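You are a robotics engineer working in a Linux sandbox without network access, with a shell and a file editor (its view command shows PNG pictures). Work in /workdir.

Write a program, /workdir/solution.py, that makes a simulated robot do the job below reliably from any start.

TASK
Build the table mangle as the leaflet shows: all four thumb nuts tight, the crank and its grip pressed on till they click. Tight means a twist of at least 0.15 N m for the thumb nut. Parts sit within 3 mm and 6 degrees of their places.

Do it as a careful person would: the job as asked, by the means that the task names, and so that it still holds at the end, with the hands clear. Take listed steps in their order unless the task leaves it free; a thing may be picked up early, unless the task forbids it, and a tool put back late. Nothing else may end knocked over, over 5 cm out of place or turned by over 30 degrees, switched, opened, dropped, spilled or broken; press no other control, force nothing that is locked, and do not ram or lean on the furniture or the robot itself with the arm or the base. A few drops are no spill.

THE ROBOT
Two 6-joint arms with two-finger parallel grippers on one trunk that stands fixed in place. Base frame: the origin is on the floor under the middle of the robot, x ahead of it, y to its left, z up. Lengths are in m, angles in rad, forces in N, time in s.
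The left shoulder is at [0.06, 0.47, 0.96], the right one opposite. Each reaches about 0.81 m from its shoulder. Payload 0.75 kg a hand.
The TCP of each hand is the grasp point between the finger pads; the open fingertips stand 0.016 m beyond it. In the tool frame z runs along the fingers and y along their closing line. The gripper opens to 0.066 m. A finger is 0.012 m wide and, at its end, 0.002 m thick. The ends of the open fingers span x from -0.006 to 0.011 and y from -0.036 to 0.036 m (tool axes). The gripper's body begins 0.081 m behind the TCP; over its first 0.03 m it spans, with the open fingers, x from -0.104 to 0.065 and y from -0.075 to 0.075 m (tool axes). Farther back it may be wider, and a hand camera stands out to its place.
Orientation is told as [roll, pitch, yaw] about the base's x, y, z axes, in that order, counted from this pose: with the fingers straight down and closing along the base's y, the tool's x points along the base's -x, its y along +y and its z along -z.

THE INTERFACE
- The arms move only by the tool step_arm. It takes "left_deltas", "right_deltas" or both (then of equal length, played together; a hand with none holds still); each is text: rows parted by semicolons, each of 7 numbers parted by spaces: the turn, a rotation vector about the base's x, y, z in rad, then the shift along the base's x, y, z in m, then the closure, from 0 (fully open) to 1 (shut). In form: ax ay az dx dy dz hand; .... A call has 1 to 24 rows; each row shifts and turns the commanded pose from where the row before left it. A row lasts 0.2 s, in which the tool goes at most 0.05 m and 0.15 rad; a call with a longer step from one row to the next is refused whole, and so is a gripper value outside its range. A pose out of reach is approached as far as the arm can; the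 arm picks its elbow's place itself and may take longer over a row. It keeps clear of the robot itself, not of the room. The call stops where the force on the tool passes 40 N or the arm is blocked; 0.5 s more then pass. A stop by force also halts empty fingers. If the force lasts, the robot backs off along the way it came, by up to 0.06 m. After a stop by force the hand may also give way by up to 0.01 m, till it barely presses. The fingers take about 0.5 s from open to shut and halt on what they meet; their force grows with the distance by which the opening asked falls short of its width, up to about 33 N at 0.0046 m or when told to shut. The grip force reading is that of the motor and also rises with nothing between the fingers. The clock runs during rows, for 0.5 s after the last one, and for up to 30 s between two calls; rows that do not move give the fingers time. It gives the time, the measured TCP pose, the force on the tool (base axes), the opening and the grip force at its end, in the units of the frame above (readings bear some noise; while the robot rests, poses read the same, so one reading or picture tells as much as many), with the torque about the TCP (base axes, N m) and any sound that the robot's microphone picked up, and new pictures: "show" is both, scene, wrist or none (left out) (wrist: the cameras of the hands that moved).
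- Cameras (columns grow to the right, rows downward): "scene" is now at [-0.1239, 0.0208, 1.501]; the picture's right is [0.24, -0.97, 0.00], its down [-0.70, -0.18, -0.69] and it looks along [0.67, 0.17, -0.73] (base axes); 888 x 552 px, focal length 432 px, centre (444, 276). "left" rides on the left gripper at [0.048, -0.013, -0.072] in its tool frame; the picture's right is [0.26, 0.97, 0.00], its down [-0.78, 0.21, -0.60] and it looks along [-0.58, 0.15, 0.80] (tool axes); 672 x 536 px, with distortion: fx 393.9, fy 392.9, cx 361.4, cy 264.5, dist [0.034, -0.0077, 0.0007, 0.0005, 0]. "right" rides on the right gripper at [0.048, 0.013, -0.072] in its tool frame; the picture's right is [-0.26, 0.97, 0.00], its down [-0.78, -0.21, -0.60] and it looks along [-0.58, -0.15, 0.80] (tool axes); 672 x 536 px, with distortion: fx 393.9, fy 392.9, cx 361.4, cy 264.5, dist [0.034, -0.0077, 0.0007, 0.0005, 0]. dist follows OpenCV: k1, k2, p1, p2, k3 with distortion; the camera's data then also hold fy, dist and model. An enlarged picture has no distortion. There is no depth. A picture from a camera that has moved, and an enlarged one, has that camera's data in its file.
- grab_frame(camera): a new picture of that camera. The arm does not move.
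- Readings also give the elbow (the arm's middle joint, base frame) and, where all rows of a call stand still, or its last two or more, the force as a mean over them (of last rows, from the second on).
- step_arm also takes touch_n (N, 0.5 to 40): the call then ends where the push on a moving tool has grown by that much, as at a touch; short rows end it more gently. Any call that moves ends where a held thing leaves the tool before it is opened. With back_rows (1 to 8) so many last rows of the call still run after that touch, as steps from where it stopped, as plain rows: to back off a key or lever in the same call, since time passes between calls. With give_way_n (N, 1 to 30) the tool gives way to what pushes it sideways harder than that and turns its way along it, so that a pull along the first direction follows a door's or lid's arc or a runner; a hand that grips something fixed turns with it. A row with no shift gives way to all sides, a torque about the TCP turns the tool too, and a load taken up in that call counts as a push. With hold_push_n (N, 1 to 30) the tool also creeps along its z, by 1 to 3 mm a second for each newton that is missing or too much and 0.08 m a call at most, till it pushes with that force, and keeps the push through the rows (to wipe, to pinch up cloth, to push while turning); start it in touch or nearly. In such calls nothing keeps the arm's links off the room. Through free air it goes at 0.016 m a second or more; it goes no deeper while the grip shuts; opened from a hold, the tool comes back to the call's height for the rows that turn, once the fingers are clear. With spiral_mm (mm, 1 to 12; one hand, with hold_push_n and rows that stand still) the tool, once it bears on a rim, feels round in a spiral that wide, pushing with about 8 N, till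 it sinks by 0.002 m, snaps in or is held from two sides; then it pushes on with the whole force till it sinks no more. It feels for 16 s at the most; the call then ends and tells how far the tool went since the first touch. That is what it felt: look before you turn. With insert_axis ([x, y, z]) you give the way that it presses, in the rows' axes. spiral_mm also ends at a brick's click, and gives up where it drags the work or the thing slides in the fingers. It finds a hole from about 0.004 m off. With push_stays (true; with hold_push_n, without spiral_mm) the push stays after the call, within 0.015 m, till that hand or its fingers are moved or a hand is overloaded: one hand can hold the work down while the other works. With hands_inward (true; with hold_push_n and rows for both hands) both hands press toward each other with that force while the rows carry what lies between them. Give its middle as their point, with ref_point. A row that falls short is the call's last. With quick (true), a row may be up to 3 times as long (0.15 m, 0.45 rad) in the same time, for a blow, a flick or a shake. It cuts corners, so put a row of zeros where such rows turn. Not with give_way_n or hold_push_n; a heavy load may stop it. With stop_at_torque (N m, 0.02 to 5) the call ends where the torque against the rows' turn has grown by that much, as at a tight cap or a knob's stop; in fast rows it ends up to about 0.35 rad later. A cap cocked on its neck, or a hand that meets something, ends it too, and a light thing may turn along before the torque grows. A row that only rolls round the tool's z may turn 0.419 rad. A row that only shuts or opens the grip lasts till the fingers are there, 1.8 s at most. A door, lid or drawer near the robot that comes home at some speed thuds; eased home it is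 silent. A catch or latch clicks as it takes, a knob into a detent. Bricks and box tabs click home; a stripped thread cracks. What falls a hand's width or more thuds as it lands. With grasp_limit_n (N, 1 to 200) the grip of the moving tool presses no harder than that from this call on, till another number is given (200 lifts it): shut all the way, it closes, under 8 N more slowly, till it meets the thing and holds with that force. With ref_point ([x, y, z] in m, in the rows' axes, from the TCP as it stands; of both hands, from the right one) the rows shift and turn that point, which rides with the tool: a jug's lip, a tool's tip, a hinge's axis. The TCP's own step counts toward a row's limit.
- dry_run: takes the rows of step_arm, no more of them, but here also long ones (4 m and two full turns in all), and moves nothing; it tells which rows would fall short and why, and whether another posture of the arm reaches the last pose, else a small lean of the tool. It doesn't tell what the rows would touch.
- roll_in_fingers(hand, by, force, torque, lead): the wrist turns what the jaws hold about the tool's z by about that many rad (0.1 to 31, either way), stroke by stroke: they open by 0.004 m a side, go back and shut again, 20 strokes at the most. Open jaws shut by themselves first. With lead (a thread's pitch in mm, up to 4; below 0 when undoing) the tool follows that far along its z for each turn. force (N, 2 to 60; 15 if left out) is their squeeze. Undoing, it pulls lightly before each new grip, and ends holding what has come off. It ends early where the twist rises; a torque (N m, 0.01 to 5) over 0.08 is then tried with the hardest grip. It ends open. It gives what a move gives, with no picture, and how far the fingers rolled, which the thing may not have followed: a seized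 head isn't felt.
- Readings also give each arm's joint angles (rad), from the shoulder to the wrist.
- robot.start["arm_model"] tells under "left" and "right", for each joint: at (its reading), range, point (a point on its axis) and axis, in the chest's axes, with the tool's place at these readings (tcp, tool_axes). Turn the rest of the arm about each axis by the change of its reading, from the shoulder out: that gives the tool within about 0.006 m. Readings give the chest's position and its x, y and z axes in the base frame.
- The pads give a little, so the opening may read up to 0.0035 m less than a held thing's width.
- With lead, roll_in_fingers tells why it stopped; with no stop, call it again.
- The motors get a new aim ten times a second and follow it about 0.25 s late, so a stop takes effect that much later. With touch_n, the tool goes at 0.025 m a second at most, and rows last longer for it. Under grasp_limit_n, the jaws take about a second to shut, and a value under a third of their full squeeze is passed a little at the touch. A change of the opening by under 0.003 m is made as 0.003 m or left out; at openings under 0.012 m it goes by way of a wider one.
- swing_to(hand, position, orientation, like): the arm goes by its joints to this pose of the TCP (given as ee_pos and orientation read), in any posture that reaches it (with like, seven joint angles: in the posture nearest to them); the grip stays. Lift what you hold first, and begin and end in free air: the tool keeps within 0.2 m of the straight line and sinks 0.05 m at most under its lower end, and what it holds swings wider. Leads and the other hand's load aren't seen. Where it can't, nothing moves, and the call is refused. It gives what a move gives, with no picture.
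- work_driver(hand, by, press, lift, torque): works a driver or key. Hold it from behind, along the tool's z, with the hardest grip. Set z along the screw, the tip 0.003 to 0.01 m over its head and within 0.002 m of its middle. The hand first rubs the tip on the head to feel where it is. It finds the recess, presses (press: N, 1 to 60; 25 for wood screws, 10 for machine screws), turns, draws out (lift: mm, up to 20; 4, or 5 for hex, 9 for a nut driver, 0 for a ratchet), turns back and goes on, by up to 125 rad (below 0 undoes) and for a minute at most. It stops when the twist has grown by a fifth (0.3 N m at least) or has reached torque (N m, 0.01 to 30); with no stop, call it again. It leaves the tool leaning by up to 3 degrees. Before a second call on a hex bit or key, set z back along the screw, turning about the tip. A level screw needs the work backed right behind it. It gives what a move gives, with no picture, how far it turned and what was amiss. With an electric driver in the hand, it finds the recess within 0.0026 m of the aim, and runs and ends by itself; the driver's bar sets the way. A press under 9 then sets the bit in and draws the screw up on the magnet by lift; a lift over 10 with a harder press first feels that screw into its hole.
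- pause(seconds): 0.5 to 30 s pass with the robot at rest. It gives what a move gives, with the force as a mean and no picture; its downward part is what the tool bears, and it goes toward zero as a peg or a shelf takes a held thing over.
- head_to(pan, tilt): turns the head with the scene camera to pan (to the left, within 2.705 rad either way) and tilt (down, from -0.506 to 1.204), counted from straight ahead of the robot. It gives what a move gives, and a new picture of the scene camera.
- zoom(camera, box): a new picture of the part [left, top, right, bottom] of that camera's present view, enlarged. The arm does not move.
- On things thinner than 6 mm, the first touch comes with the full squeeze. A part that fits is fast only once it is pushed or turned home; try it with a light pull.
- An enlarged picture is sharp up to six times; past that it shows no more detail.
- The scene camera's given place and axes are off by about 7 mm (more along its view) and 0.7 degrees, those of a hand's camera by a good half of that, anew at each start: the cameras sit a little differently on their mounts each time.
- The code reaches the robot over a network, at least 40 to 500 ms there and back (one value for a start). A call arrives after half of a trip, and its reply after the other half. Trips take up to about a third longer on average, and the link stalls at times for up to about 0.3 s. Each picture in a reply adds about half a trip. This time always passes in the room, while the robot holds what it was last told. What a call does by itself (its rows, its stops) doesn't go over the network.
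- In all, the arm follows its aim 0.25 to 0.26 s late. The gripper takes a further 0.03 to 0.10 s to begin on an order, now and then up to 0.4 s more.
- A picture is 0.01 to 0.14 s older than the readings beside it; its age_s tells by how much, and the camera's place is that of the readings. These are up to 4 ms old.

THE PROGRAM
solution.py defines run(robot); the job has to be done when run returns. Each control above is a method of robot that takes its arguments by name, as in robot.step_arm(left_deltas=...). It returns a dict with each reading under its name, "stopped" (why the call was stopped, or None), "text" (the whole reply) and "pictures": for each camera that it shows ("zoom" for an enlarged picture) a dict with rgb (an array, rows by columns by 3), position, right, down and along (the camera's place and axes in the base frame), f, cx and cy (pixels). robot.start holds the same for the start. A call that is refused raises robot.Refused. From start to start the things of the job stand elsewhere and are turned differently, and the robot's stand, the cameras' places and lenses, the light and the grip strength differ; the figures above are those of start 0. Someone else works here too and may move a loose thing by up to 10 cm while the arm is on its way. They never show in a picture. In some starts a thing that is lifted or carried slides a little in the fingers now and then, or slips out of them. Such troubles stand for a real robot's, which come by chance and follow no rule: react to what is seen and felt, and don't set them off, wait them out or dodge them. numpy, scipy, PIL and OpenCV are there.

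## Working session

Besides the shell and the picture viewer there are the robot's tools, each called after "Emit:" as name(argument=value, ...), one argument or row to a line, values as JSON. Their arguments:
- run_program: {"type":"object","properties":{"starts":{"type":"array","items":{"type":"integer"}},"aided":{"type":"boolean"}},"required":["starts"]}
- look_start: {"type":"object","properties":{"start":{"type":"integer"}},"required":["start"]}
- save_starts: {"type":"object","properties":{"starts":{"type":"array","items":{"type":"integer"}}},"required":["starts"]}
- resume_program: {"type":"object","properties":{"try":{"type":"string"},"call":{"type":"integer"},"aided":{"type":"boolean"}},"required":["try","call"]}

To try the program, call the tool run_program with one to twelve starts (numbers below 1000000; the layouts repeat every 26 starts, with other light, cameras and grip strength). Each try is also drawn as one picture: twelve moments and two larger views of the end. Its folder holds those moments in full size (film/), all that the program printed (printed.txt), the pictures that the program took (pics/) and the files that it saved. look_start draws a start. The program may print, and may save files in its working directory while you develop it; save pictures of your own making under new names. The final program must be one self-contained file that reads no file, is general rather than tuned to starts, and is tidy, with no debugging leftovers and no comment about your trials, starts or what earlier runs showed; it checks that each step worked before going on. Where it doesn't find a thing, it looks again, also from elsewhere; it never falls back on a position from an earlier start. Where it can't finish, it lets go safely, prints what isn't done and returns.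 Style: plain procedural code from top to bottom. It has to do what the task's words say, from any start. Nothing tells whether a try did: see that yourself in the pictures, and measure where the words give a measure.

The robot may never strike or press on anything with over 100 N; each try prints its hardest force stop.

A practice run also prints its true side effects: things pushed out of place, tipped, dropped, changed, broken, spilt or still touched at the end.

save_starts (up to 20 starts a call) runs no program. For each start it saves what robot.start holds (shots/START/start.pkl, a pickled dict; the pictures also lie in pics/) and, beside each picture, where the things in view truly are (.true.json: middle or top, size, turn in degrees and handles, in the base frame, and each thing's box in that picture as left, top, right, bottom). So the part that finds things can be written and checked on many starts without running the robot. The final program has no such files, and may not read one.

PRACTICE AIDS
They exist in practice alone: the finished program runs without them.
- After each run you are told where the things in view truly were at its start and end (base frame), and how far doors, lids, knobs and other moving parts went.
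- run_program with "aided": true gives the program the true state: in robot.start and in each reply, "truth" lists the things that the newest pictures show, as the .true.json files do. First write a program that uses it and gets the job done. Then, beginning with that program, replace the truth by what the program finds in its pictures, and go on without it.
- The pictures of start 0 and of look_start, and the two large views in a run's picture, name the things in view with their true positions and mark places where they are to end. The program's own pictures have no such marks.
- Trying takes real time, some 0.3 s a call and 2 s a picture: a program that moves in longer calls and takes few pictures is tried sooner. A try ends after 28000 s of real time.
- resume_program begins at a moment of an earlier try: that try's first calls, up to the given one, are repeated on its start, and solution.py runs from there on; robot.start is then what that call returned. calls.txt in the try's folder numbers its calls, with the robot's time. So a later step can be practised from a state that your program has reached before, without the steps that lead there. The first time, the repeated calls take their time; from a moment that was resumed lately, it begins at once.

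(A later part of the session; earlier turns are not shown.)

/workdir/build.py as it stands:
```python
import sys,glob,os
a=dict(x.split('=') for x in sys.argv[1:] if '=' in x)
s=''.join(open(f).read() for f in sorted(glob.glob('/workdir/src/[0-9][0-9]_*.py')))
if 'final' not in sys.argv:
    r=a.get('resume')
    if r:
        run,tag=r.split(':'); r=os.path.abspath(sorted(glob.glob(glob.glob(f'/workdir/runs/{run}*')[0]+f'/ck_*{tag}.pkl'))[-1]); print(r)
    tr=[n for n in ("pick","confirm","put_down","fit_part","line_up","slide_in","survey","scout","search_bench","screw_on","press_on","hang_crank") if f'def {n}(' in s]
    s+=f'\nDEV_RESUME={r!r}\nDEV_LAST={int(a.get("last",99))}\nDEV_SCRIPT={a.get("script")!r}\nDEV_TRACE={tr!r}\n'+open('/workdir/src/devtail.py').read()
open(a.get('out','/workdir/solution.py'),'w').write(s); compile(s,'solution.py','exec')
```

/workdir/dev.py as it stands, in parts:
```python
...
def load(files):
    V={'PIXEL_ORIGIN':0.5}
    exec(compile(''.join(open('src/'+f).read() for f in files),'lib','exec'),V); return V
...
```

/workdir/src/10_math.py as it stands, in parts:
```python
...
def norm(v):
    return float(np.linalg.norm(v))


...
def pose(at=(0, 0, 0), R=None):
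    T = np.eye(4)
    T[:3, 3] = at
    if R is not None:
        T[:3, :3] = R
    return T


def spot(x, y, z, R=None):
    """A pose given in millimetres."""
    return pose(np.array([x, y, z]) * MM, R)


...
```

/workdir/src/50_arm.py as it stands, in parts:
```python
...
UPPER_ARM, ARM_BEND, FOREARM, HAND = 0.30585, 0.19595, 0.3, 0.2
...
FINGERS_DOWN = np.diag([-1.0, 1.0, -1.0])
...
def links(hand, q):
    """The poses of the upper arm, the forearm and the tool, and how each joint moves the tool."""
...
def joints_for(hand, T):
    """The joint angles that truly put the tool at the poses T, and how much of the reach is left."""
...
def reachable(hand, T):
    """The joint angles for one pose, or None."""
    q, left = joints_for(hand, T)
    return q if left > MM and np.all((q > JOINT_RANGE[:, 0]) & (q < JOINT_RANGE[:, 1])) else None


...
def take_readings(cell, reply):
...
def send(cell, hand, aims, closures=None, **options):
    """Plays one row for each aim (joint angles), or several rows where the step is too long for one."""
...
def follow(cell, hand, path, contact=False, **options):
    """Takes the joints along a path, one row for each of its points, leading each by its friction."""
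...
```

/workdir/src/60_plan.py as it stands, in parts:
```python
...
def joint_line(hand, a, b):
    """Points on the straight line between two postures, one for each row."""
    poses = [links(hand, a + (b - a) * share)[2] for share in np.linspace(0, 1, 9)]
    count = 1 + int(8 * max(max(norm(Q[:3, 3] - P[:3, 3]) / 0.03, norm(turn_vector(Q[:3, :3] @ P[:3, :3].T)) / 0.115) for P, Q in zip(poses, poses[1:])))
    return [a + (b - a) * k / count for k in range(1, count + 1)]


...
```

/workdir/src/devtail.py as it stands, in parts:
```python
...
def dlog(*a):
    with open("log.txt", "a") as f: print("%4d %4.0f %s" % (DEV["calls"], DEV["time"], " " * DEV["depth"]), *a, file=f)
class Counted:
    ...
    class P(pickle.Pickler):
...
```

```bash
cd /workdir && cat > an9.py <<'E'
from dev import *
V=load(['10_math.py','20_models.py','25_parts.py','30_vision.py','40_find.py','50_arm.py']); globals().update({k:v for k,v in V.items() if k[0]!='_'})
def chain(run,side,sag0=np.array([0,6,4,0,2,0])*1e-3):
    M=[m for m in pickle.load(open(f'runs/{run}/moves.pkl','rb')) if m['side']==side]
    h={'sign':-1 if side=='left' else 1,'shoulder':np.zeros(3),'error':np.zeros(18)}
    fk=lambda q:links(h,q)[2]
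    def add(C,a,b):
        A,B=fk(a),fk(b); return pose(C[:3,3]+B[:3,3]-A[:3,3],B[:3,:3]@A[:3,:3].T@C[:3,:3])
    C=fk(M[0]['q']-sag0); C[:3,:3]=FINGERS_DOWN; out=[]; prev=None
    for m in M:
        if run=='013_start4' and m['call']>=378: break
        if prev is not None and prev['contact']: C=add(C,prev['path'][-1],m['aim'])
        before=joints_for(h,C)[0]
        way=np.zeros(6)
        for a,b in zip([m['q']]+list(m['path']),m['path']): way=np.where(np.abs(b-a)>2e-5,np.sign(b-a),way)
        fr=m['fr'].copy()
        u,f,_,_=links(h,m['q']); u2,f2,_,_=links(h,m['path'][-1]); fr[1]*=(0.45+0.55*norm((f2-u2)[:2,3])/.5)/(0.45+0.55*norm((f-u)[:2,3])/.5)
        lead=joints_for(h,add(C,m['aim'],m['path'][-1]+way*fr))[0]
        C=add(C,m['aim'],m['path'][-1])
        out.append(dict(m,before=before,lead=lead,cmd=joints_for(h,C)[0],w=way,h=h)); prev=m
    return out
if __name__=='__main__':
    f=lambda v:' '.join('%4.0f'%x for x in v*1000)
    for m in chain(sys.argv[1],'left'):
        if int(sys.argv[2])<=m['call']<=int(sys.argv[3]): print(m['call'],'%2d'%len(m['path']),'C' if m['contact'] else ' ','moved',f(m['end']-m['q']),'| lead-end',f(m['lead']-m['end']),'| cmd-end',f(m['cmd']-m['end']),m['held'] or '')
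E
python an9.py 013_start4 0 260 | cut -c1-140
```

```text
2 35   moved -1967 -952 1016   21 -176 -970 | lead-end    8  -19   19   -7  -16   14 | cmd-end   10   -7   13   -8   -9   17 
17 14   moved 1271  485 -108   35   81  120 | lead-end   11   20   -9   -2  -16   14 | cmd-end    9    5   -3   -6  -22   12 
20 11   moved -405  419 -516  -37  -49 -1464 | lead-end    4   -2    8   -9  -36    2 | cmd-end    6  -18   14   -5  -29    5 
23 25   moved  552   26  -27   14 -204 2941 | lead-end    0    7   -0    7  -15    3 | cmd-end   -2   -9   -7    3   -8    0 
27 29   moved  321  387 -187  537 -522 -2665 | lead-end    5   18  -21   -7  -18   12 | cmd-end    2    1  -15  -11  -11   14 
31  5   moved   17   96  -93  -12  -18   58 | lead-end    4   14  -27   -7  -14    9 | cmd-end    2   -3  -22   -3   -7    7 
34  1   moved    0    0  -22    0   16    5 | lead-end    2   -3  -22   -3  -10    2 | cmd-end    2   -3  -15   -3  -17    2 
35  1   moved    0    0   -4  -12    9    5 | lead-end    1   -3  -11   -6  -16    7 | cmd-end    2   -3  -11   -3  -21    6 
36  1   moved    0    0    2    0   -6   -4 | lead-end    1   -3  -13  -10   -8   15 | cmd-end    2   -3  -13   -7  -14   14 
39  3   moved    7   44  -28   19  -24   -3 | lead-end    6   13  -15   -2  -20    7 | cmd-end    3   -5  -10   -5  -14    8 
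42  1   moved    0    0    0    0    0    0 | lead-end    3   -5  -10    8  -15   -2 | cmd-end    3   -5  -10    4  -15    0 
43  1   moved    0    0    2   23   -2  -21 | lead-end    3   -5  -12   -5  -13   11 | cmd-end    3   -5  -12   -9  -13   13 
44  1   moved   -3    0    0    0    2   -3 | lead-end    0   -5  -12   -0   -7    7 | cmd-end    3   -5  -12   -4  -13   10 
46  8   moved    0  -49   -4  -38   70   59 | lead-end    3  -49  -24  -11   -5   14 | cmd-end    3  -32  -16   -7  -11   12 drip pan
49 12   moved -379 -482  761  235  -60 -621 | lead-end    8  -45    5    8  -28    4 | cmd-end   10  -29    1    5  -22    6 drip pan
52  5   moved   17    6   46   -3  -89  -14 | lead-end    7    7    3   12  -29   -8 | cmd-end    5   -8   -4    8  -23   -5 drip pan
55  1   moved   -3   17    0    0   -8   -7 | lead-end    1   13   -3   16  -31  -11 | cmd-end    3   -4   -3   12  -25   -9 drip pan
58  2   moved   -3   28    0   17  -16  -25 | lead-end    2   12  -14   15  -23  -10 | cmd-end    4   -5   -8   11  -18   -8 drip pan
61  1   moved    0    0    0    4    3   -7 | lead-end    4   -5   -8   18  -21  -13 | cmd-end    4   -5   -8   15  -21  -10 drip pan
62  1   moved    0    0    0   10    0  -10 | lead-end    4   -5   -8   12  -26   -4 | cmd-end    4   -5   -8    8  -20   -2 drip pan
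63  1   moved    0    0    0   -9   -5    3 | lead-end    4   -5   -8    6  -24    6 | cmd-end    4   -5   -8   10  -18    4 drip pan
64  1   moved    0    0    0   -5    7   16 | lead-end    4   -5   -8   14  -17   -5 | cmd-end    4   -5   -8   15  -23   -8 drip pan
65  1   moved    0    0   -2   11   -3  -19 | lead-end    4   -5   -6   11  -30   -4 | cmd-end    4   -5   -6    7  -24   -1 drip pan
68  1   moved    0    0    0   -9    5   16 | lead-end    4   -5   -6    5  -22   -4 | cmd-end    4   -5   -6    9  -28   -7 drip pan
69  1   moved    0    0    0   -4   -9   -6 | lead-end    4   -5   -6   17  -27   -6 | cmd-end    4   -5   -6   14  -21   -4 drip pan
70  1   moved    0    0    0   11    5   -5 | lead-end    4   -5   -6   12  -18    1 | cmd-end    4   -5   -6    8  -22    1 drip pan
71  1   moved    0    0    0  -11    6    7 | lead-end    4   -5   -6   11  -22   -2 | cmd-end    4   -5   -6   14  -27   -4 drip pan
72  1   moved    0    0    0    9   -9    2 | lead-end    4   -5   -6   12  -25   -8 | cmd-end    4   -5   -6    9  -21   -7 drip pan
75  1   moved    0    0    0   -5    2    0 | lead-end    4   -5   -6   10  -15  -10 | cmd-end    4   -5   -6   12  -19   -9 drip pan
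78  4 C moved    1   18   -2   12   -9  -16 | lead-end    6   12  -11   12  -24   -8 | cmd-end    4   -5   -5   10  -20   -6 drip pan
82  4 C moved   -5   31    5   32  -21  -42 | lead-end    6   17  -16   15  -28  -11 | cmd-end    8    0  -10   12  -24  -10 drip pan
88  3   moved  -14  -24   11   -9   23    0 | lead-end    2  -28   -0    0  -17    5 | cmd-end    4  -11   -7    2  -21    4 
89  3   moved  -40  -79   12  -56   64   37 | lead-end    5  -26    3    2  -19    8 | cmd-end    7   -9   -3    4  -23    5 
93  9   moved  344  194 -510 -765  367  894 | lead-end    7   12  -10  -13  -15   15 | cmd-end    5   -7   -4  -11  -19   13 
97  6   moved   10   35   61   42 -100  -33 | lead-end    4   21  -15   -9  -12    8 | cmd-end    2    1  -22  -11   -8   11 
100  1   moved   -7    1   -7    2  -10  -11 | lead-end    1    1  -15  -13  -17   16 | cmd-end    3    1  -15  -13  -14   19 
101  1   moved    0    0   -3    0    9   11 | lead-end    3    1  -12   -8  -15   16 | cmd-end    3    1  -12  -10  -18   13 
104  3   moved    0   44  -13    1  -13   -7 | lead-end    5   17  -23   -8  -15   11 | cmd-end    3   -2  -18  -10  -12   13 
107  1   moved    0    0  -14    0   19    0 | lead-end    3   -2  -19  -14  -15   18 | cmd-end    3   -2  -13  -12  -17   16 
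108  1   moved    0    0    6   -1  -12    7 | lead-end    3   -2   -7  -15  -16   15 | cmd-end    3   -2  -13  -13  -14   13 
109  1   moved    0    0    0   -6    6   -2 | lead-end    3   -2  -13  -10  -12   11 | cmd-end    3   -2  -13   -8  -14   14 
110  1   moved    0    0   -2    0    0    0 | lead-end    3   -2  -11   -1  -11   10 | cmd-end    3   -2  -11   -3  -13   13 
111  1   moved    0    0    2   14    0   -7 | lead-end    3   -2  -13   -8   -9   16 | cmd-end    3   -2  -13  -11  -11   18 
113  8   moved    2  -54  -28   -4  108   12 | lead-end    1  -39  -19  -13  -14   14 | cmd-end    1  -20  -13  -10  -16   12 drip pan
116  2   moved    7  -35   26  -24  -68    7 | lead-end    9  -36   -4  -15  -18   17 | cmd-end    7  -16   -8  -12  -17   16 drip pan
119  3   moved    7   14   17   -6  -23    9 | lead-end    7   12   -7  -14  -14   18 | cmd-end    5   -8  -15  -11  -12   16 drip pan
122  3   moved   -2   23    2    4  -21    3 | lead-end    4   13   -6  -11  -16   16 | cmd-end    5   -7  -14  -13  -14   14 drip pan
125  1   moved    2    0   -2  -11    2    5 | lead-end    4   -7  -12  -11  -16   15 | cmd-end    3   -7  -12   -9  -16   14 drip pan
126  1   moved    0    0    0    6    3    0 | lead-end    1   -7  -12   -5  -13    7 | cmd-end    3   -7  -12   -7  -15    8 drip pan
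129  4 C moved   -4   17   13    7  -28  -15 | lead-end    2    9   -5   -8  -18   13 | cmd-end    4  -11  -12  -10  -16   15 drip pan
133  3 C moved   -3   16   10    1  -30    3 | lead-end    4   18   -6  -13  -21   14 | cmd-end    6   -2  -13  -11  -19   12 drip pan
139  3   moved    0  -16   -7    0   24    0 | lead-end    5  -35  -14  -10  -12   12 | cmd-end    3  -14   -7   -7  -14    9 
140  3   moved    0  -63  -10    2   70   -2 | lead-end    5  -28  -24  -13   -7   17 | cmd-end    3   -7  -16  -11   -9   15 
144 20   moved -469 -529  623 -146 -359 1218 | lead-end    5   28  -24  -17  -10   25 | cmd-end    7   10  -18  -15   -8   23 
147  6   moved  -37   82   20   48 -152  -89 | lead-end    6   19   -1  -11  -12   26 | cmd-end    8    1   -7  -14  -11   28 
149  1   moved    0   -1    1    0    9    6 | lead-end    8  -21   -8  -28   -4   36 | cmd-end    8   -2   -8  -25   -6   34 
150  1   moved    2   -2    2  -15   -2   14 | lead-end    6   -0  -10  -23    0   29 | cmd-end    6   -0  -10  -19   -2   26 
151  3   moved   -2   33    4    0  -40   -2 | lead-end    3   24  -18  -13  -14   25 | cmd-end    5    5  -12  -16  -12   28 
153  1   moved   -2    7    1  -11  -21   10 | lead-end    7   25  -13  -20   -6   32 | cmd-end    7    5  -13  -16   -3   29 
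154  1   moved    0    0   -1    7    9   -5 | lead-end    7    5  -12  -13   -2   29 | cmd-end    7    5  -12  -17   -5   32 
157  8   moved    0  -66  -56   18  145  -11 | lead-end    7  -34  -20  -14   -6   21 | cmd-end    7  -15  -12  -18   -9   23 frame
159 16   moved  691  574 -1030 -226  579  707 | lead-end    4   13  -25   -8   -1    7 | cmd-end    2  -12  -19   -4   -3    4 frame
161  3   moved    0    2   61   46  -68  -10 | lead-end   -2  -48  -20    1    6    1 | cmd-end    0  -24  -25   -3    8    4 frame
163  1   moved   -5  -18   28    7  -21   -4 | lead-end   -1  -43  -28   -0    9    3 | cmd-end    1  -18  -31   -5    9    6 frame
165  1   moved    0    0   -2    5   -2   -7 | lead-end    1  -18  -29   -4    6    7 | cmd-end    1  -18  -29   -8    9   10 frame
166  1   moved    0    0    0   -5    6    7 | lead-end    1  -18  -29  -11    3   10 | cmd-end    1  -18  -29   -7    3    7 frame
167  1   moved    0    0    2    2   -2    0 | lead-end    1    8  -26   -3   -0    3 | cmd-end    1  -16  -30   -7    4    5 frame
168  1   moved    0    0    0   -4  -11    0 | lead-end    1  -16  -30   -3    7    0 | cmd-end    1  -16  -30   -3    9    3 frame
169  1   moved    0    0    4    0    0    0 | lead-end    1  -16  -34   -1   17    3 | cmd-end    1  -16  -34   -4   14    3 frame
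171  4 C moved    5    4   19  -10  -17   14 | lead-end   -1   12  -22   -2    6   -0 | cmd-end   -3  -12  -33    2   11   -3 frame
174  4 C moved   -1    7   35    0  -47    7 | lead-end   -3   16  -21    0    3    5 | cmd-end   -1   -8  -32   -3    8    1 frame
177  2 C moved    1   10   -2   -4   -3    6 | lead-end   -3   14  -32   -5    3   -5 | cmd-end   -0  -11  -29   -1    7   -2 frame
182  3   moved    7  -31   -9   -5   30    5 | lead-end    2  -34  -27    6    9    1 | cmd-end   -0  -10  -16    2    5   -1 
183  3   moved   16  -46  -16    2   70   -5 | lead-end    1  -38  -22    7    5    0 | cmd-end   -1  -14  -14    3    1    3 
187 23   moved -935 -377  555  343   76 -1034 | lead-end    6   18   -9   -7   -2   12 | cmd-end    8   -4  -16  -11   -4   14 
190  7   moved   18   45   50  -53 -137   37 | lead-end    7   18   -3  -10  -11   12 | cmd-end    5   -4   -9   -7   -9   11 
192  1   moved    0    4    0    0    5   -2 | lead-end    5   19   -9   -7   -6   15 | cmd-end    5   -4   -9   -7  -10   14 
193  1   moved    0    0    0   -1   -5    0 | lead-end    5   -4   -9  -10  -12   16 | cmd-end    5   -4   -9   -7   -9   15 
194  3   moved   -4   21   35   12  -62   -7 | lead-end    4   16   -8   -8   -2   14 | cmd-end    6   -6  -13  -11    0   15 
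196  1   moved    0   -2   -3   -9    9    2 | lead-end    6  -31  -11   -9   -4   16 | cmd-end    6   -8  -11   -6   -7   15 
197  1   moved    0    0    0    4   -3    4 | lead-end    6   -8  -11   -5   -8   11 | cmd-end    6   -8  -11   -7   -6   11 
199  8   moved    2  -54  -68    0  128   10 | lead-end    4  -33  -23  -12   -1   12 | cmd-end    4  -11  -17  -10   -3   11 frame
201 10   moved  511  148 -288  -42  125  513 | lead-end    7    8  -23   -8    4   16 | cmd-end    6  -16  -18   -6    2   15 frame
203  3   moved   11    5   26   29  -24    4 | lead-end    1    9  -10   -2   -1    6 | cmd-end   -0  -14  -18   -5    2    7 frame
205  2   moved   -5   12   14    2  -24   -6 | lead-end   -2    7   -9   -4   -2    5 | cmd-end    0  -16  -16   -7    1    7 frame
207  4 C moved    0    9   16    0  -21   -1 | lead-end   -3    9  -15   -3    2    4 | cmd-end   -2  -14  -22   -6    5    6 frame
210  4 C moved    0   14   21    0  -37    0 | lead-end   -2   12   -7   -3   -4    4 | cmd-end   -1  -11  -15   -5   -1    6 frame
215  3   moved    0  -28  -20   -5   36    0 | lead-end    2  -26  -21   -5   -0   11 | cmd-end    0   -3  -14   -2   -3    9 
216  3   moved    1  -22  -72   -2   98   10 | lead-end    1  -32  -16   -3   -4    5 | cmd-end   -0   -9   -9   -1   -6    3 
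219 21   moved -959 -300 1175  613 -445   60 | lead-end   -0   34  -10   11   -5  -11 | cmd-end    1   17  -16    8   -3  -13 
222  6   moved   14  122    3  105 -124 -114 | lead-end    3   37   -6   23  -10  -21 | cmd-end    1   20  -11   21   -8  -20 
224  1   moved   -7    7    0    3   -5   -2 | lead-end    4   39  -11   18   -9  -12 | cmd-end    6   21  -11   18   -7  -15 
225  1   moved    1    0    0    2    0    0 | lead-end   13   21  -11   12   -7   -5 | cmd-end   12   21  -11   14   -7   -9 
226  1   moved   12    0    0  -10   -4   11 | lead-end    8   21  -11   15   -3   -9 | cmd-end    6   21  -11   18   -3  -13 
227  3   moved   25   50   18   83  -59  -63 | lead-end    5   37   -7   19   -4  -18 | cmd-end    3   20  -13   16   -3  -15 
229  1   moved   -4    0    0   -5    0   -3 | lead-end   -1   20  -13   16    3  -17 | cmd-end    0   20  -13   18    1  -13 
230  1   moved   -5    0    2    5    5    0 | lead-end   -2   20  -15   21    4  -19 | cmd-end    0   20  -15   19    1  -15 
232  8   moved   -7 -177    0 -126  135  174 | lead-end    7   -2  -17   13   -3   -6 | cmd-end    7   15  -12   16   -5   -9 lower bearing
236 55   moved 1346  637 -1667 -1185  454 -2675 | lead-end    3    2   15   -7  -28   11 | cmd-end    1  -24   22   -4  -31   16 lower beari
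238  3   moved    3  -55  127   52 -123    3 | lead-end    2  -51   11   -3  -27    3 | cmd-end    0  -26    7   -6  -25    8 lower bearing
240  1   moved   -3  -16   40    5  -42   -5 | lead-end   -2  -50    6   -7  -26    6 | cmd-end    0  -25    4  -10  -25   11 lower bearing
242  1   moved    0    0   -3   -1    2    3 | lead-end    0  -52    3  -14  -30   15 | cmd-end    0  -27    6  -11  -29   11 lower bearing
243  1   moved    0    0   -2    7    5  -10 | lead-end    0  -27    8  -12  -34   15 | cmd-end    0  -27    8  -15  -34   19 lower bearing
244  1   moved    0   -2    0   -9   -3    7 | lead-end    0  -25    8  -14  -32   22 | cmd-end    0  -25    8  -11  -30   18 lower bearing
245  1   moved    0    0    0    2    0    0 | lead-end    0  -25    8   -9  -30   18 | cmd-end    0  -25    8  -11  -30   18 lower bearing
247  5 C moved   -4   -2   52   -4  -58   23 | lead-end   -0  -55    8  -12  -27   15 | cmd-end    2  -31    6  -10  -25   12 lower bearing
250  6 C moved    2   15   54  -23  -65   48 | lead-end    1    4   18  -16  -41   16 | cmd-end   -1  -21   11  -14  -39   12 lower bearing
253  6 C moved    0   21   65  -39  -82   47 | lead-end    3    7    2   -9  -26   17 | cmd-end    1  -17   -5   -7  -23   13 lower bearing
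258  3   moved   11  -35   33   -4    9   12 | lead-end    1  -46   -1  -11  -21   19 | cmd-end   -1  -21   -4  -13  -24   16 
259  3   moved   28  -68   16    7   54    4 | lead-end   -1  -46    6   -8  -23    6 | cmd-end   -3  -22    3  -10  -26   10 
```

```bash
cd /workdir && cat > x1.py <<'E'
hand=cell["hands"]["left"]
raised=hand["q"]-[0,.1,0,0,0,0]; follow(cell,hand,joint_line(hand,hand["q"],raised))
q=reachable(hand,spot(0,0,200,FINGERS_DOWN)); follow(cell,hand,joint_line(hand,hand["q"],q))
out=[]
for j,st,n in ((5,.001,26),(4,.001,34),(3,.001,26),(2,.001,26),(0,.0005,26),(1,.002,30)):
    a=hand["aim"].copy(); a[j]+=0.06; send(cell,hand,[a]*2); q0=hand["q"].copy(); r0=hand["read"]; L=[]
    for k in range(n):
        a=hand["aim"].copy(); a[j]-=st*(1 if k or j!=1 else 10); send(cell,hand,[a]); L.append(hand["q"]-q0)
    L=np.array(L)*1000
    for i in range(6):
        if i==j or np.ptp(L[:,i])>1.5: dlog("J",j,"step",st,"joint",i," ".join("%.0f"%v for v in L[:,i]))
E
python build.py script=x1.py resume=013_start4:s00
```

```text
/workdir/runs/013_start4/ck_0024_s00.pkl
```

Emit:
resume_program(
  try="013_start4",
  call=24,
)

```text
start 4: the program ran to its end; ended at 219 s after 176 calls; force stops 0; side effects: none; picture: runs/014_start4/film.png
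truly, at the start (base frame, m): drip pan middle [0.518, -0.075, 0.76], turned -90.0 degrees; side frame middle [0.513, 0.405, 0.829], turned -90.0 degrees; lower bearing middle [0.44, 0.431, 0.761], turned 107.0 degrees; upper bearing middle [0.343, 0.422, 0.766], turned 57.0 degrees; rubber buffer middle [0.426, -0.014, 0.759], turned 106.0 degrees; side frame middle [0.513, 0.48, 0.829], turned -90.0 degrees; lower bearing middle [0.285, 0.455, 0.761], turned -3.0 degrees; upper bearing middle [0.401, 0.495, 0.766], turned -171.0 degrees; rubber buffer middle [0.37, -0.204, 0.759], turned 8.0 degrees; drive roller middle [0.317, 0.14, 0.774], turned 0.0 degrees; top roller middle [0.387, 0.15, 0.774], turned 0.0 degrees; top bar middle [0.428, 0.33, 0.763], turned 0.0 degrees; thumb nut middle [0.404, -0.082, 0.757], turned -139.0 degrees; thumb nut middle [0.342, -0.091, 0.757], turned 160.0 degrees; thumb nut middle [0.31, -0.043, 0.757], turned 135.0 degrees; thumb nut middle [0.3, -0.179, 0.757], turned -92.0 degrees
truly, at the end (base frame, m): drip pan middle [0.518, -0.075, 0.76], turned -90.0 degrees; side frame middle [0.513, 0.405, 0.829], turned -90.0 degrees; lower bearing middle [0.44, 0.431, 0.761], turned 107.0 degrees; upper bearing middle [0.343, 0.422, 0.766], turned 57.0 degrees; rubber buffer middle [0.426, -0.014, 0.759], turned 106.0 degrees; side frame middle [0.513, 0.48, 0.829], turned -90.0 degrees; lower bearing middle [0.285, 0.455, 0.761], turned -3.0 degrees; upper bearing middle [0.401, 0.495, 0.766], turned -171.0 degrees; rubber buffer middle [0.37, -0.204, 0.759], turned 8.0 degrees; drive roller middle [0.317, 0.14, 0.774], turned 0.0 degrees; top roller middle [0.387, 0.15, 0.774], turned 0.0 degrees; top bar middle [0.428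, 0.33, 0.763], turned 0.0 degrees; thumb nut middle [0.404, -0.082, 0.757], turned -139.0 degrees; thumb nut middle [0.342, -0.091, 0.757], turned 160.0 degrees; thumb nut middle [0.31, -0.043, 0.757], turned 135.0 degrees; thumb nut middle [0.3, -0.179, 0.757], turned -92.0 degrees
```

```bash
cd /workdir && cat $(ls -d runs/* | tail -1)/log.txt | cut -c1-200
```

```text
  24    0  origin [524.2 146.1 743.1]
  25   82  move l 2 by [ 0.7 -0.3 48.2] miss [ 2.  -0.7 -2.4] F [9.1, -4.0, 1.8] 
  26   86  move l 10 by [   2.7 -127.8  -24.9] miss [2.4 1.7 0.2] F [16.6, -11.6, 6.6] 
  53  106  J 5 step 0.001 joint 0 0 2 2 2 2 2 2 2 2 2 2 2 2 2 2 2 2 2 2 2 2 2 2 2 2 2
  53  106  J 5 step 0.001 joint 2 0 0 0 0 0 0 0 0 0 -2 -9 -9 -11 -11 -11 -9 -9 -11 -16 -16 -18 -18 -11 -11 -11 -11
  53  106  J 5 step 0.001 joint 3 0 0 0 0 0 0 0 0 0 0 0 0 0 0 0 0 0 0 0 0 0 0 5 5 5 5
  53  106  J 5 step 0.001 joint 4 0 0 0 0 0 0 0 2 2 3 7 7 7 7 7 2 2 12 12 12 14 14 7 7 7 5
  53  106  J 5 step 0.001 joint 5 0 0 2 2 -3 -3 -3 -3 -3 -3 -3 -3 -3 -3 -3 -7 -7 -12 -12 -12 -12 -12 -19 -19 -19 -19
  88  133  J 4 step 0.001 joint 1 0 0 0 1 1 1 1 1 0 0 1 1 1 1 1 1 1 1 1 1 1 1 1 1 1 1 1 3 3 1 1 1 1 1
  88  133  J 4 step 0.001 joint 2 0 0 -2 -4 -2 -2 0 0 -5 -7 -7 -7 5 5 7 7 3 2 -2 -4 -5 -5 -4 -5 -5 -7 -7 -2 0 0 0 0 -5 -7
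  88  133  J 4 step 0.001 joint 3 2 2 2 2 2 2 2 2 2 2 2 2 2 2 2 2 2 2 2 2 2 2 2 2 2 2 2 2 2 0 0 0 0 0
  88  133  J 4 step 0.001 joint 4 0 0 0 -6 -6 -7 -7 -7 -4 -4 -4 -4 -20 -20 -20 -20 -18 -18 -14 -14 -20 -21 -21 -21 -20 -20 -18 -30 -30 -30 -30 -30 -27 -27
 115  154  J 3 step 0.001 joint 0 0 0 0 -2 -2 -2 -2 -2 -2 -2 -2 -2 -2 -2 -2 -2 -4 -4 -4 -4 -4 -4 -4 -4 -4 -4
 115  154  J 3 step 0.001 joint 1 -2 0 0 -2 -2 -2 -2 -2 -2 -2 -2 -2 -2 -2 -2 -2 0 0 -2 -2 -2 -2 -2 0 0 0
 115  154  J 3 step 0.001 joint 2 2 9 9 10 9 10 10 2 2 0 0 0 -2 0 0 0 5 5 7 7 5 5 5 3 3 3
 115  154  J 3 step 0.001 joint 3 0 0 0 0 0 0 0 -4 -4 -4 -4 -4 -6 -7 -7 -7 -7 -7 -7 -16 -18 -18 -18 -18 -18 -18
 115  154  J 3 step 0.001 joint 4 0 -3 -3 -3 -3 -3 -3 6 6 6 6 6 6 6 6 6 4 4 2 2 4 4 4 4 4 4
 115  154  J 3 step 0.001 joint 5 0 0 0 0 0 0 0 0 0 0 0 0 0 0 0 0 0 0 -2 -2 -2 -2 -2 -2 -2 -2
 142  174  J 2 step 0.001 joint 0 0 0 0 0 0 0 0 0 2 0 0 0 0 0 0 0 0 0 0 0 0 0 0 0 0 0
 142  174  J 2 step 0.001 joint 1 0 0 0 0 0 0 0 0 0 0 -2 0 0 0 0 0 -2 -2 -2 -2 -2 -2 -2 -2 -2 -2
 142  174  J 2 step 0.001 joint 2 2 2 4 2 2 2 2 2 2 2 -1 -1 -3 -3 -3 -3 -3 -3 -7 -7 -17 -19 -19 -19 -19 -20
 142  174  J 2 step 0.001 joint 3 0 0 0 0 0 0 0 0 0 0 0 0 2 2 2 2 2 2 2 2 2 2 2 2 2 2
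 142  174  J 2 step 0.001 joint 4 0 0 0 0 0 0 0 0 0 0 4 4 -2 -2 -2 -2 -2 -2 2 2 9 7 7 5 5 7
 142  174  J 2 step 0.001 joint 5 0 0 0 0 0 0 0 0 0 0 0 0 0 -2 -2 -2 -2 -2 -2 -2 -2 -2 -2 -2 -2 -2
 169  195  J 0 step 0.0005 joint 0 0 0 0 0 0 0 0 0 0 0 0 0 -2 -2 -2 -2 -2 -2 -2 -4 -4 -4 -5 -5 -7 -7
 169  195  J 0 step 0.0005 joint 1 0 0 0 0 -2 -2 -2 -2 -2 0 0 -2 0 -2 -2 -2 -2 -2 -2 -2 0 -2 -2 -2 -2 -2
 169  195  J 0 step 0.0005 joint 2 1 1 1 1 0 0 -2 -2 -2 -4 -4 -4 -4 -4 -4 -4 -4 -4 -5 -5 -5 -5 -5 -5 -5 -4
 169  195  J 0 step 0.0005 joint 3 0 0 0 0 0 0 0 0 0 0 0 0 -2 -2 -2 -2 -2 -2 -2 -2 -2 -2 -2 -2 -2 -2
 169  195  J 0 step 0.0005 joint 4 -2 -2 -2 -2 0 0 0 0 2 2 2 2 2 0 0 0 0 0 0 0 0 0 0 0 0 0
 169  195  J 0 step 0.0005 joint 5 0 0 0 0 -1 -1 -1 -1 -1 -3 -3 -5 0 0 0 0 0 0 0 0 0 0 0 0 -1 -1
 200  219  J 1 step 0.002 joint 0 0 2 2 2 2 2 2 2 2 2 2 2 0 0 0 0 2 2 2 2 2 2 2 2 2 2 2 2 2 2
 200  219  J 1 step 0.002 joint 1 0 0 0 0 0 0 0 0 0 -2 -2 0 -2 -2 -2 -2 -2 -2 -2 -2 -4 -4 -4 -6 -6 -7 -9 -11 -14 -18
 200  219  J 1 step 0.002 joint 2 -4 -4 -11 -17 -17 -16 -12 -12 -11 -17 -24 -28 -26 -26 -26 -26 -26 -26 -19 -19 -19 -23 -23 -21 -26 -26 -28 -26 -26 -23
 200  219  J 1 step 0.002 joint 3 0 0 0 0 4 4 4 4 4 4 4 4 4 4 4 0 0 0 0 0 0 0 0 0 0 2 2 0 2 2
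 200  219  J 1 step 0.002 joint 4 5 4 7 12 9 7 5 5 9 16 19 18 18 18 18 16 16 16 9 9 9 16 14 14 19 19 14 12 11 11
 200  219  J 1 step 0.002 joint 5 0 0 0 0 4 4 4 4 4 4 4 4 4 4 4 4 4 4 4 4 4 4 4 4 4 4 4 4 4 4
 200  219  END real 177 cpu 1
```

```bash
cd /workdir && cat > x1.py <<'E'
hand=cell["hands"]["left"]
raised=hand["q"]-[0,.1,0,0,0,0]; follow(cell,hand,joint_line(hand,hand["q"],raised))
q=reachable(hand,spot(0,0,200,FINGERS_DOWN)); follow(cell,hand,joint_line(hand,hand["q"],q))
def series(tag,fn,n):
    q0=hand["q"].copy(); r0=hand["read"]; L=[]; P=[]
    for k in range(n):
        r=take_readings(cell,fn(k)); L.append(hand["q"]-q0); P.append(hand["read"][:3,3]-r0[:3,3])
    L=np.array(L)*1000; P=np.array(P)*1000
    for i in range(6):
        if np.ptp(np.r_[0,L[:,i]])>.5: dlog(tag,"j",i," ".join("%.0f"%v for v in L[:,i]))
    dlog(tag,"x"," ".join("%.1f"%v for v in P[:,0])); dlog(tag,"y"," ".join("%.1f"%v for v in P[:,1]))
c="%.4f"%hand["closure"]
st=lambda rows,**k: robot.step_arm(left_deltas=";".join(rows),**k)
series("zero1",lambda k:st(["0 0 0 0 0 0 "+c]),12)
series("zero10",lambda k:st(["0 0 0 0 0 0 "+c]*10),8)
series("pause",lambda k:robot.pause(seconds=2),6)
series("tiny",lambda k:st(["0 0 0 0 0 %.7f "%(1e-6*(-1)**k)+c]),12)
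series("tinyrot",lambda k:st(["0 0 %.7f 0 0 0 "%(1e-3*(-1)**k)+c]),12)
series("tiny.2",lambda k:st(["0 0 0 0 0 %.7f "%(2e-4*(-1)**k)+c]),12)
series("other",lambda k:robot.step_arm(right_deltas="0 0 0 0 0 %.4f 0"%(2e-3*(-1)**k)),8)
series("updown",lambda k:st(["0 0 0 0 0 .01 "+c]*2+["0 0 0 0 0 -.01 "+c]*2),10)
series("updown+5",lambda k:st(["0 0 0 0 0 .01 "+c]*2+["0 0 0 0 0 -.01 "+c]*2+["0 0 0 0 0 0 "+c]*5),10)
E
python build.py script=x1.py resume=013_start4:s00
```

```text
/workdir/runs/013_start4/ck_0024_s00.pkl
```

Emit:
resume_program(
  try="013_start4",
  call=24,
)

```text
start 4: the program ran to its end; ended at 202 s after 92 calls; force stops 0; side effects: none; picture: runs/015_start4/film.png
truly, at the start (base frame, m): drip pan middle [0.518, -0.075, 0.76], turned -90.0 degrees; side frame middle [0.513, 0.405, 0.829], turned -90.0 degrees; lower bearing middle [0.44, 0.431, 0.761], turned 107.0 degrees; upper bearing middle [0.343, 0.422, 0.766], turned 57.0 degrees; rubber buffer middle [0.426, -0.014, 0.759], turned 106.0 degrees; side frame middle [0.513, 0.48, 0.829], turned -90.0 degrees; lower bearing middle [0.285, 0.455, 0.761], turned -3.0 degrees; upper bearing middle [0.401, 0.495, 0.766], turned -171.0 degrees; rubber buffer middle [0.37, -0.204, 0.759], turned 8.0 degrees; drive roller middle [0.317, 0.14, 0.774], turned 0.0 degrees; top roller middle [0.387, 0.15, 0.774], turned 0.0 degrees; top bar middle [0.428, 0.33, 0.763], turned 0.0 degrees; thumb nut middle [0.404, -0.082, 0.757], turned -139.0 degrees; thumb nut middle [0.342, -0.091, 0.757], turned 160.0 degrees; thumb nut middle [0.31, -0.043, 0.757], turned 135.0 degrees; thumb nut middle [0.3, -0.179, 0.757], turned -92.0 degrees
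truly, at the end (base frame, m): drip pan middle [0.518, -0.075, 0.76], turned -90.0 degrees; side frame middle [0.513, 0.405, 0.829], turned -90.0 degrees; lower bearing middle [0.44, 0.431, 0.761], turned 107.0 degrees; upper bearing middle [0.343, 0.422, 0.766], turned 57.0 degrees; rubber buffer middle [0.426, -0.014, 0.759], turned 106.0 degrees; side frame middle [0.513, 0.48, 0.829], turned -90.0 degrees; lower bearing middle [0.285, 0.455, 0.761], turned -3.0 degrees; upper bearing middle [0.401, 0.495, 0.766], turned -171.0 degrees; rubber buffer middle [0.37, -0.204, 0.759], turned 8.0 degrees; drive roller middle [0.317, 0.14, 0.774], turned 0.0 degrees; top roller middle [0.387, 0.15, 0.774], turned 0.0 degrees; top bar middle [0.428, 0.33, 0.763], turned 0.0 degrees; thumb nut middle [0.404, -0.082, 0.757], turned -139.0 degrees; thumb nut middle [0.342, -0.091, 0.757], turned 160.0 degrees; thumb nut middle [0.31, -0.043, 0.757], turned 135.0 degrees; thumb nut middle [0.3, -0.179, 0.757], turned -92.0 degrees
```

```bash
cd /workdir && cat $(ls -d runs/* | tail -1)/log.txt | cut -c1-200
```

```text
  24    0  origin [524.2 146.1 743.1]
  25   82  move l 2 by [ 0.7 -0.3 48.2] miss [ 1.1 -0.4 -4.9] F [5.2, -1.6, -1.4] 
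  26   86  move l 10 by [   3.5 -128.2  -22.4] miss [2.3 2.4 2.5] F [2.5, -0.7, 0.0] 
  38   95  zero1 j 0 0 0 0 0 0 0 0 0 0 2 2 2
  38   95  zero1 j 2 0 -1 -1 -1 -1 -1 -1 -1 -1 -1 -1 -1
  38   95  zero1 j 4 0 0 0 2 2 2 2 2 2 2 2 2
  38   95  zero1 x 0.0 0.0 -0.1 -0.1 -0.1 -0.1 -0.2 -0.2 -0.2 -0.2 -0.3 -0.3
  38   95  zero1 y -0.1 -0.1 -0.2 -0.2 -0.2 -0.3 -0.3 -0.3 -0.4 -0.4 -0.4 -0.4
  46  115  zero10 j 2 0 0 0 0 -2 -2 -2 -2
  46  115  zero10 j 4 0 0 2 2 2 2 2 2
  46  115  zero10 x -0.1 -0.1 -0.2 -0.2 -0.3 -0.3 -0.3 -0.4
  46  115  zero10 y -0.1 -0.1 -0.2 -0.2 -0.3 -0.3 -0.3 -0.3
  52  130  pause j 1 0 -2 -2 -2 -2 -2
  52  130  pause x 0.0 0.0 0.0 0.0 0.0 -0.1
  52  130  pause y 0.0 0.0 0.0 0.0 0.0 0.0
  64  140  tiny x 0.0 0.0 0.0 0.0 0.0 0.0 0.0 0.0 0.0 0.0 0.0 0.0
  64  140  tiny y 0.0 0.0 0.0 0.0 0.0 -0.1 -0.1 -0.1 -0.1 -0.1 -0.1 -0.1
  76  149  tinyrot j 0 0 0 0 0 0 0 0 0 0 2 2 2
  76  149  tinyrot j 2 0 0 0 2 -5 -5 -7 -7 -7 -7 -7 -7
  76  149  tinyrot j 4 0 0 0 0 3 3 3 3 3 3 3 3
  76  149  tinyrot j 5 0 0 0 0 0 0 0 0 2 2 2 2
  76  149  tinyrot x 0.0 0.0 0.0 0.0 0.5 0.5 0.6 0.7 0.7 0.6 0.6 0.6
  76  149  tinyrot y 0.0 0.0 0.0 0.0 -0.3 -0.4 -0.5 -0.6 -0.6 -0.7 -0.7 -0.8
  88  158  tiny.2 j 1 0 0 2 2 2 2 2 2 2 2 2 2
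  88  158  tiny.2 j 2 -2 -2 -4 -4 -2 -4 -4 -4 -4 -4 -4 -4
  88  158  tiny.2 j 4 0 2 2 2 2 2 2 2 2 2 2 2
  88  158  tiny.2 x 0.0 -0.1 0.0 -0.1 -0.1 0.0 0.0 0.0 0.0 0.1 0.0 -0.1
  88  158  tiny.2 y -0.2 -0.1 -0.2 -0.1 -0.1 -0.2 -0.2 -0.2 -0.2 -0.3 -0.3 -0.3
  96  164  other j 2 0 2 2 2 2 2 2 2
  96  164  other x 0.0 -0.1 -0.1 -0.2 -0.2 -0.3 -0.4 -0.4
  96  164  other y 0.1 0.1 0.1 0.1 0.1 0.1 0.3 0.3
 106  178  updown j 1 1 0 1 0 0 1 3 3 5 3
 106  178  updown j 2 5 5 11 5 -10 -12 -16 -12 -3 -10
 106  178  updown j 4 0 -2 -5 -4 7 5 7 7 2 7
 106  178  updown j 5 3 3 3 3 3 3 3 3 3 3
 106  178  updown x -0.6 -0.4 -0.7 -0.3 0.4 1.4 1.8 0.9 0.5 0.7
 106  178  updown y 0.4 0.2 0.5 0.3 -0.4 -1.1 -1.1 -0.6 -0.2 -0.6
 116  202  updown+5 j 1 2 0 0 0 0 2 0 2 0 0
 116  202  updown+5 j 2 12 -4 3 3 8 19 14 17 1 8
 116  202  updown+5 j 4 -9 0 -4 -5 -7 -12 -11 -12 -5 -7
 116  202  updown+5 x -0.6 0.4 -0.3 0.1 -0.2 -0.9 -0.4 -1.0 0.5 -0.3
 116  202  updown+5 y 0.5 -0.1 0.4 0.1 0.5 0.8 0.5 0.8 0.1 0.3
 116  202  END real 92 cpu 1
```

```bash
cd /workdir && cat > an10.py <<'E'
from an9 import *
from scipy.optimize import least_squares
D=[]
for run in ('012_start2','013_start1','013_start2','013_start4'):
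    for m in pickle.load(open(f'runs/{run}/moves.pkl','rb')):
        if np.abs(m['path'][-1]-m['q']).max()>.3 and not m['contact'] and m['call']>3 and not(run=='013_start4' and m['call']==378): D.append(m)
def sag(h,q,p,held):
    u,f,T,J=links(h,q); w=(f[:3,3]-u[:3,3]); r=norm(w[:2]); 
    mid=T[:3,3]-0.1*T[:3,2]; ax=J[3:].T
    # torque of the hand's weight about each joint
    tq=np.array([np.cross(mid-o,-Z)@a for o,a in zip([u[:3,3],u[:3,3],u[:3,3]+u[:3,2]*UPPER_ARM,f[:3,3],f[:3,3],f[:3,3]],ax)])
    return -1e-3*np.array([0,p[0]+p[3]*(tq[1]-.45),p[1]+p[4]*(tq[2]-.27),p[6]*tq[3],p[2]+p[5]*tq[4],0])
def res(p,show=False):
    R=[]
    for m in D:
        h={'sign':-1 if m['side']=='left' else 1,'shoulder':np.zeros(3),'error':np.zeros(18)}; fk=lambda q:links(h,q)[2]
        C=fk(m['aim']+sag(h,m['aim'],p,m['held'])); A,B=fk(m['aim']),fk(m['path'][-1])
        C=pose(C[:3,3]+B[:3,3]-A[:3,3],B[:3,:3]@A[:3,:3].T@C[:3,:3])
        q=joints_for(h,C)[0]-sag(h,m['path'][-1],p,m['held']); R.append(m['end']-q)
    return np.array(R)*1000
print(len(D),'raw',res(np.zeros(7)).std(0))
r=least_squares(lambda p:res(np.r_[p,0,0,0,0]).ravel(),[10,10,10],loss='soft_l1',f_scale=8); print(r.x,res(np.r_[r.x,0,0,0,0]).std(0))
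r=least_squares(lambda p:res(p).ravel(),[10,10,10,0,0,0,0],loss='soft_l1',f_scale=8); print(r.x,res(r.x).std(0),res(r.x).mean(0))
E
python an10.py
```

```text
71 raw [13.   23.64 28.7  21.59 32.05 22.34]
[23.9   5.48 -1.79] [ 5.88 11.42 11.55  7.57 10.3   8.58]
[ 23.9    5.09  -1.56  55.55  -7.13  -3.74 149.48] [ 4.96  8.56 11.29  6.97  9.31  6.53] [ 0.13 -0.73 -0.05  1.01  0.75  0.69]
```

```bash
cd /workdir && cat > an11.py <<'E'
from an9 import *
for run in ('012_start2','013_start1','013_start2','013_start4'):
    C=chain(run,'left'); print(run)
    for j in range(6):
        last=None; B=[]; S=[]
        for m in C:
            if np.abs(m['path'][-1]-m['q']).max()>.3: 
                last=(m,) if abs(m['end'][j]-m['q'][j])>.003 else None; continue
            if m['contact']: last=None; continue
            if m['w'][j]*(m['end'][j]-m['q'][j])>.0035:
                if last:
                    l=last[0]; d=(m['lead']-m['end'])[j]-(l['lead']-l['end'])[j]; u,f,T,_=links(m['h'],m['end'])
                    if l['w'][j]!=m['w'][j] and (l['held']==m['held']): B.append((d*m['w'][j]/2*1000,norm(f[:2,3]),norm(T[:2,3]),m['held'] or ''))
                    elif l['held']==m['held']: S.append(d*1000*m['w'][j])
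                last=(m,)
        b=np.array([x[0] for x in B]); print(' j',j,'band %.1f +- %.1f n%d | same-dir %.1f +- %.1f'%(b.mean(),b.std(),len(b),np.mean(S),np.std(S)))
        if j==1: print('   ',' '.join('%.0f@%.2f%s'%(x[0],x[1],x[3][:2]) for x in sorted(B,key=lambda x:x[1])))
E
python an11.py 2>&1 | grep -v Warn | cut -c1-600
```

```text
012_start2
 j 0 band 2.4 +- 0.4 n3 | same-dir 0.2 +- 2.1
 j 1 band 19.8 +- 1.3 n3 | same-dir -1.2 +- 4.1
    21@0.40dr 20@0.52fr 18@0.52fr
 j 2 band 4.5 +- 2.3 n4 | same-dir -3.9 +- 3.2
 j 3 band 1.7 +- 1.4 n5 | same-dir -0.7 +- 3.3
 j 4 band 4.0 +- 2.0 n8 | same-dir -1.6 +- 4.6
 j 5 band 2.7 +- 1.2 n14 | same-dir -1.5 +- 4.1
013_start1
 j 0 band 1.4 +- 1.8 n18 | same-dir -0.6 +- 2.1
 j 1 band 19.0 +- 3.6 n23 | same-dir 1.2 +- 4.9
    15@0.24 13@0.24 14@0.24 17@0.32 13@0.32 18@0.33dr 18@0.33dr 22@0.33dr 17@0.33dr 15@0.33dr 21@0.38 17@0.38 19@0.39 20@0.40dr 18@0.46lo 19@0.47lo 24@0.48dr 26@0.50dr 23@0.50dr 21@0.52fr 22@0.52fr 24@0.52fr 22@0.53lo
 j 2 band 5.3 +- 2.9 n16 | same-dir -0.7 +- 5.3
 j 3 band 1.7 +- 2.2 n36 | same-dir -2.2 +- 7.4
 j 4 band 2.5 +- 1.9 n34 | same-dir -0.5 +- 4.2
 j 5 band 1.5 +- 2.5 n36 | same-dir -2.3 +- 6.3
013_start2
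 j 0 band 1.9 +- 0.8 n3 | same-dir -0.0 +- 1.8
 j 1 band 18.8 +- 1.0 n3 | same-dir -3.2 +- 1.6
    20@0.40dr 17@0.43 19@0.43
 j 2 band 3.9 +- 2.2 n2 | same-dir -6.0 +- 1.3
 j 3 band 1.5 +- 1.6 n4 | same-dir 0.5 +- 4.4
 j 4 band 5.2 +- 2.2 n6 | same-dir -1.6 +- 2.6
 j 5 band 1.5 +- 1.8 n5 | same-dir -0.0 +- 3.3
013_start4
 j 0 band 1.3 +- 1.1 n10 | same-dir -1.5 +- 1.9
 j 1 band 22.6 +- 4.2 n18 | same-dir -0.3 +- 3.8
    18@0.38 19@0.38 19@0.38 19@0.38 19@0.38 19@0.38 20@0.38 20@0.38 26@0.42dr 21@0.50lo 23@0.50lo 21@0.50lo 21@0.50lo 24@0.50dr 33@0.53dr 29@0.53dr 28@0.54fr 27@0.54lo
 j 2 band 5.6 +- 3.5 n17 | same-dir -0.6 +- 5.0
 j 3 band 1.9 +- 1.5 n45 | same-dir -0.5 +- 4.6
 j 4 band 1.7 +- 2.2 n38 | same-dir -1.3 +- 4.2
 j 5 band 1.8 +- 2.1 n43 | same-dir -0.6 +- 5.3
```

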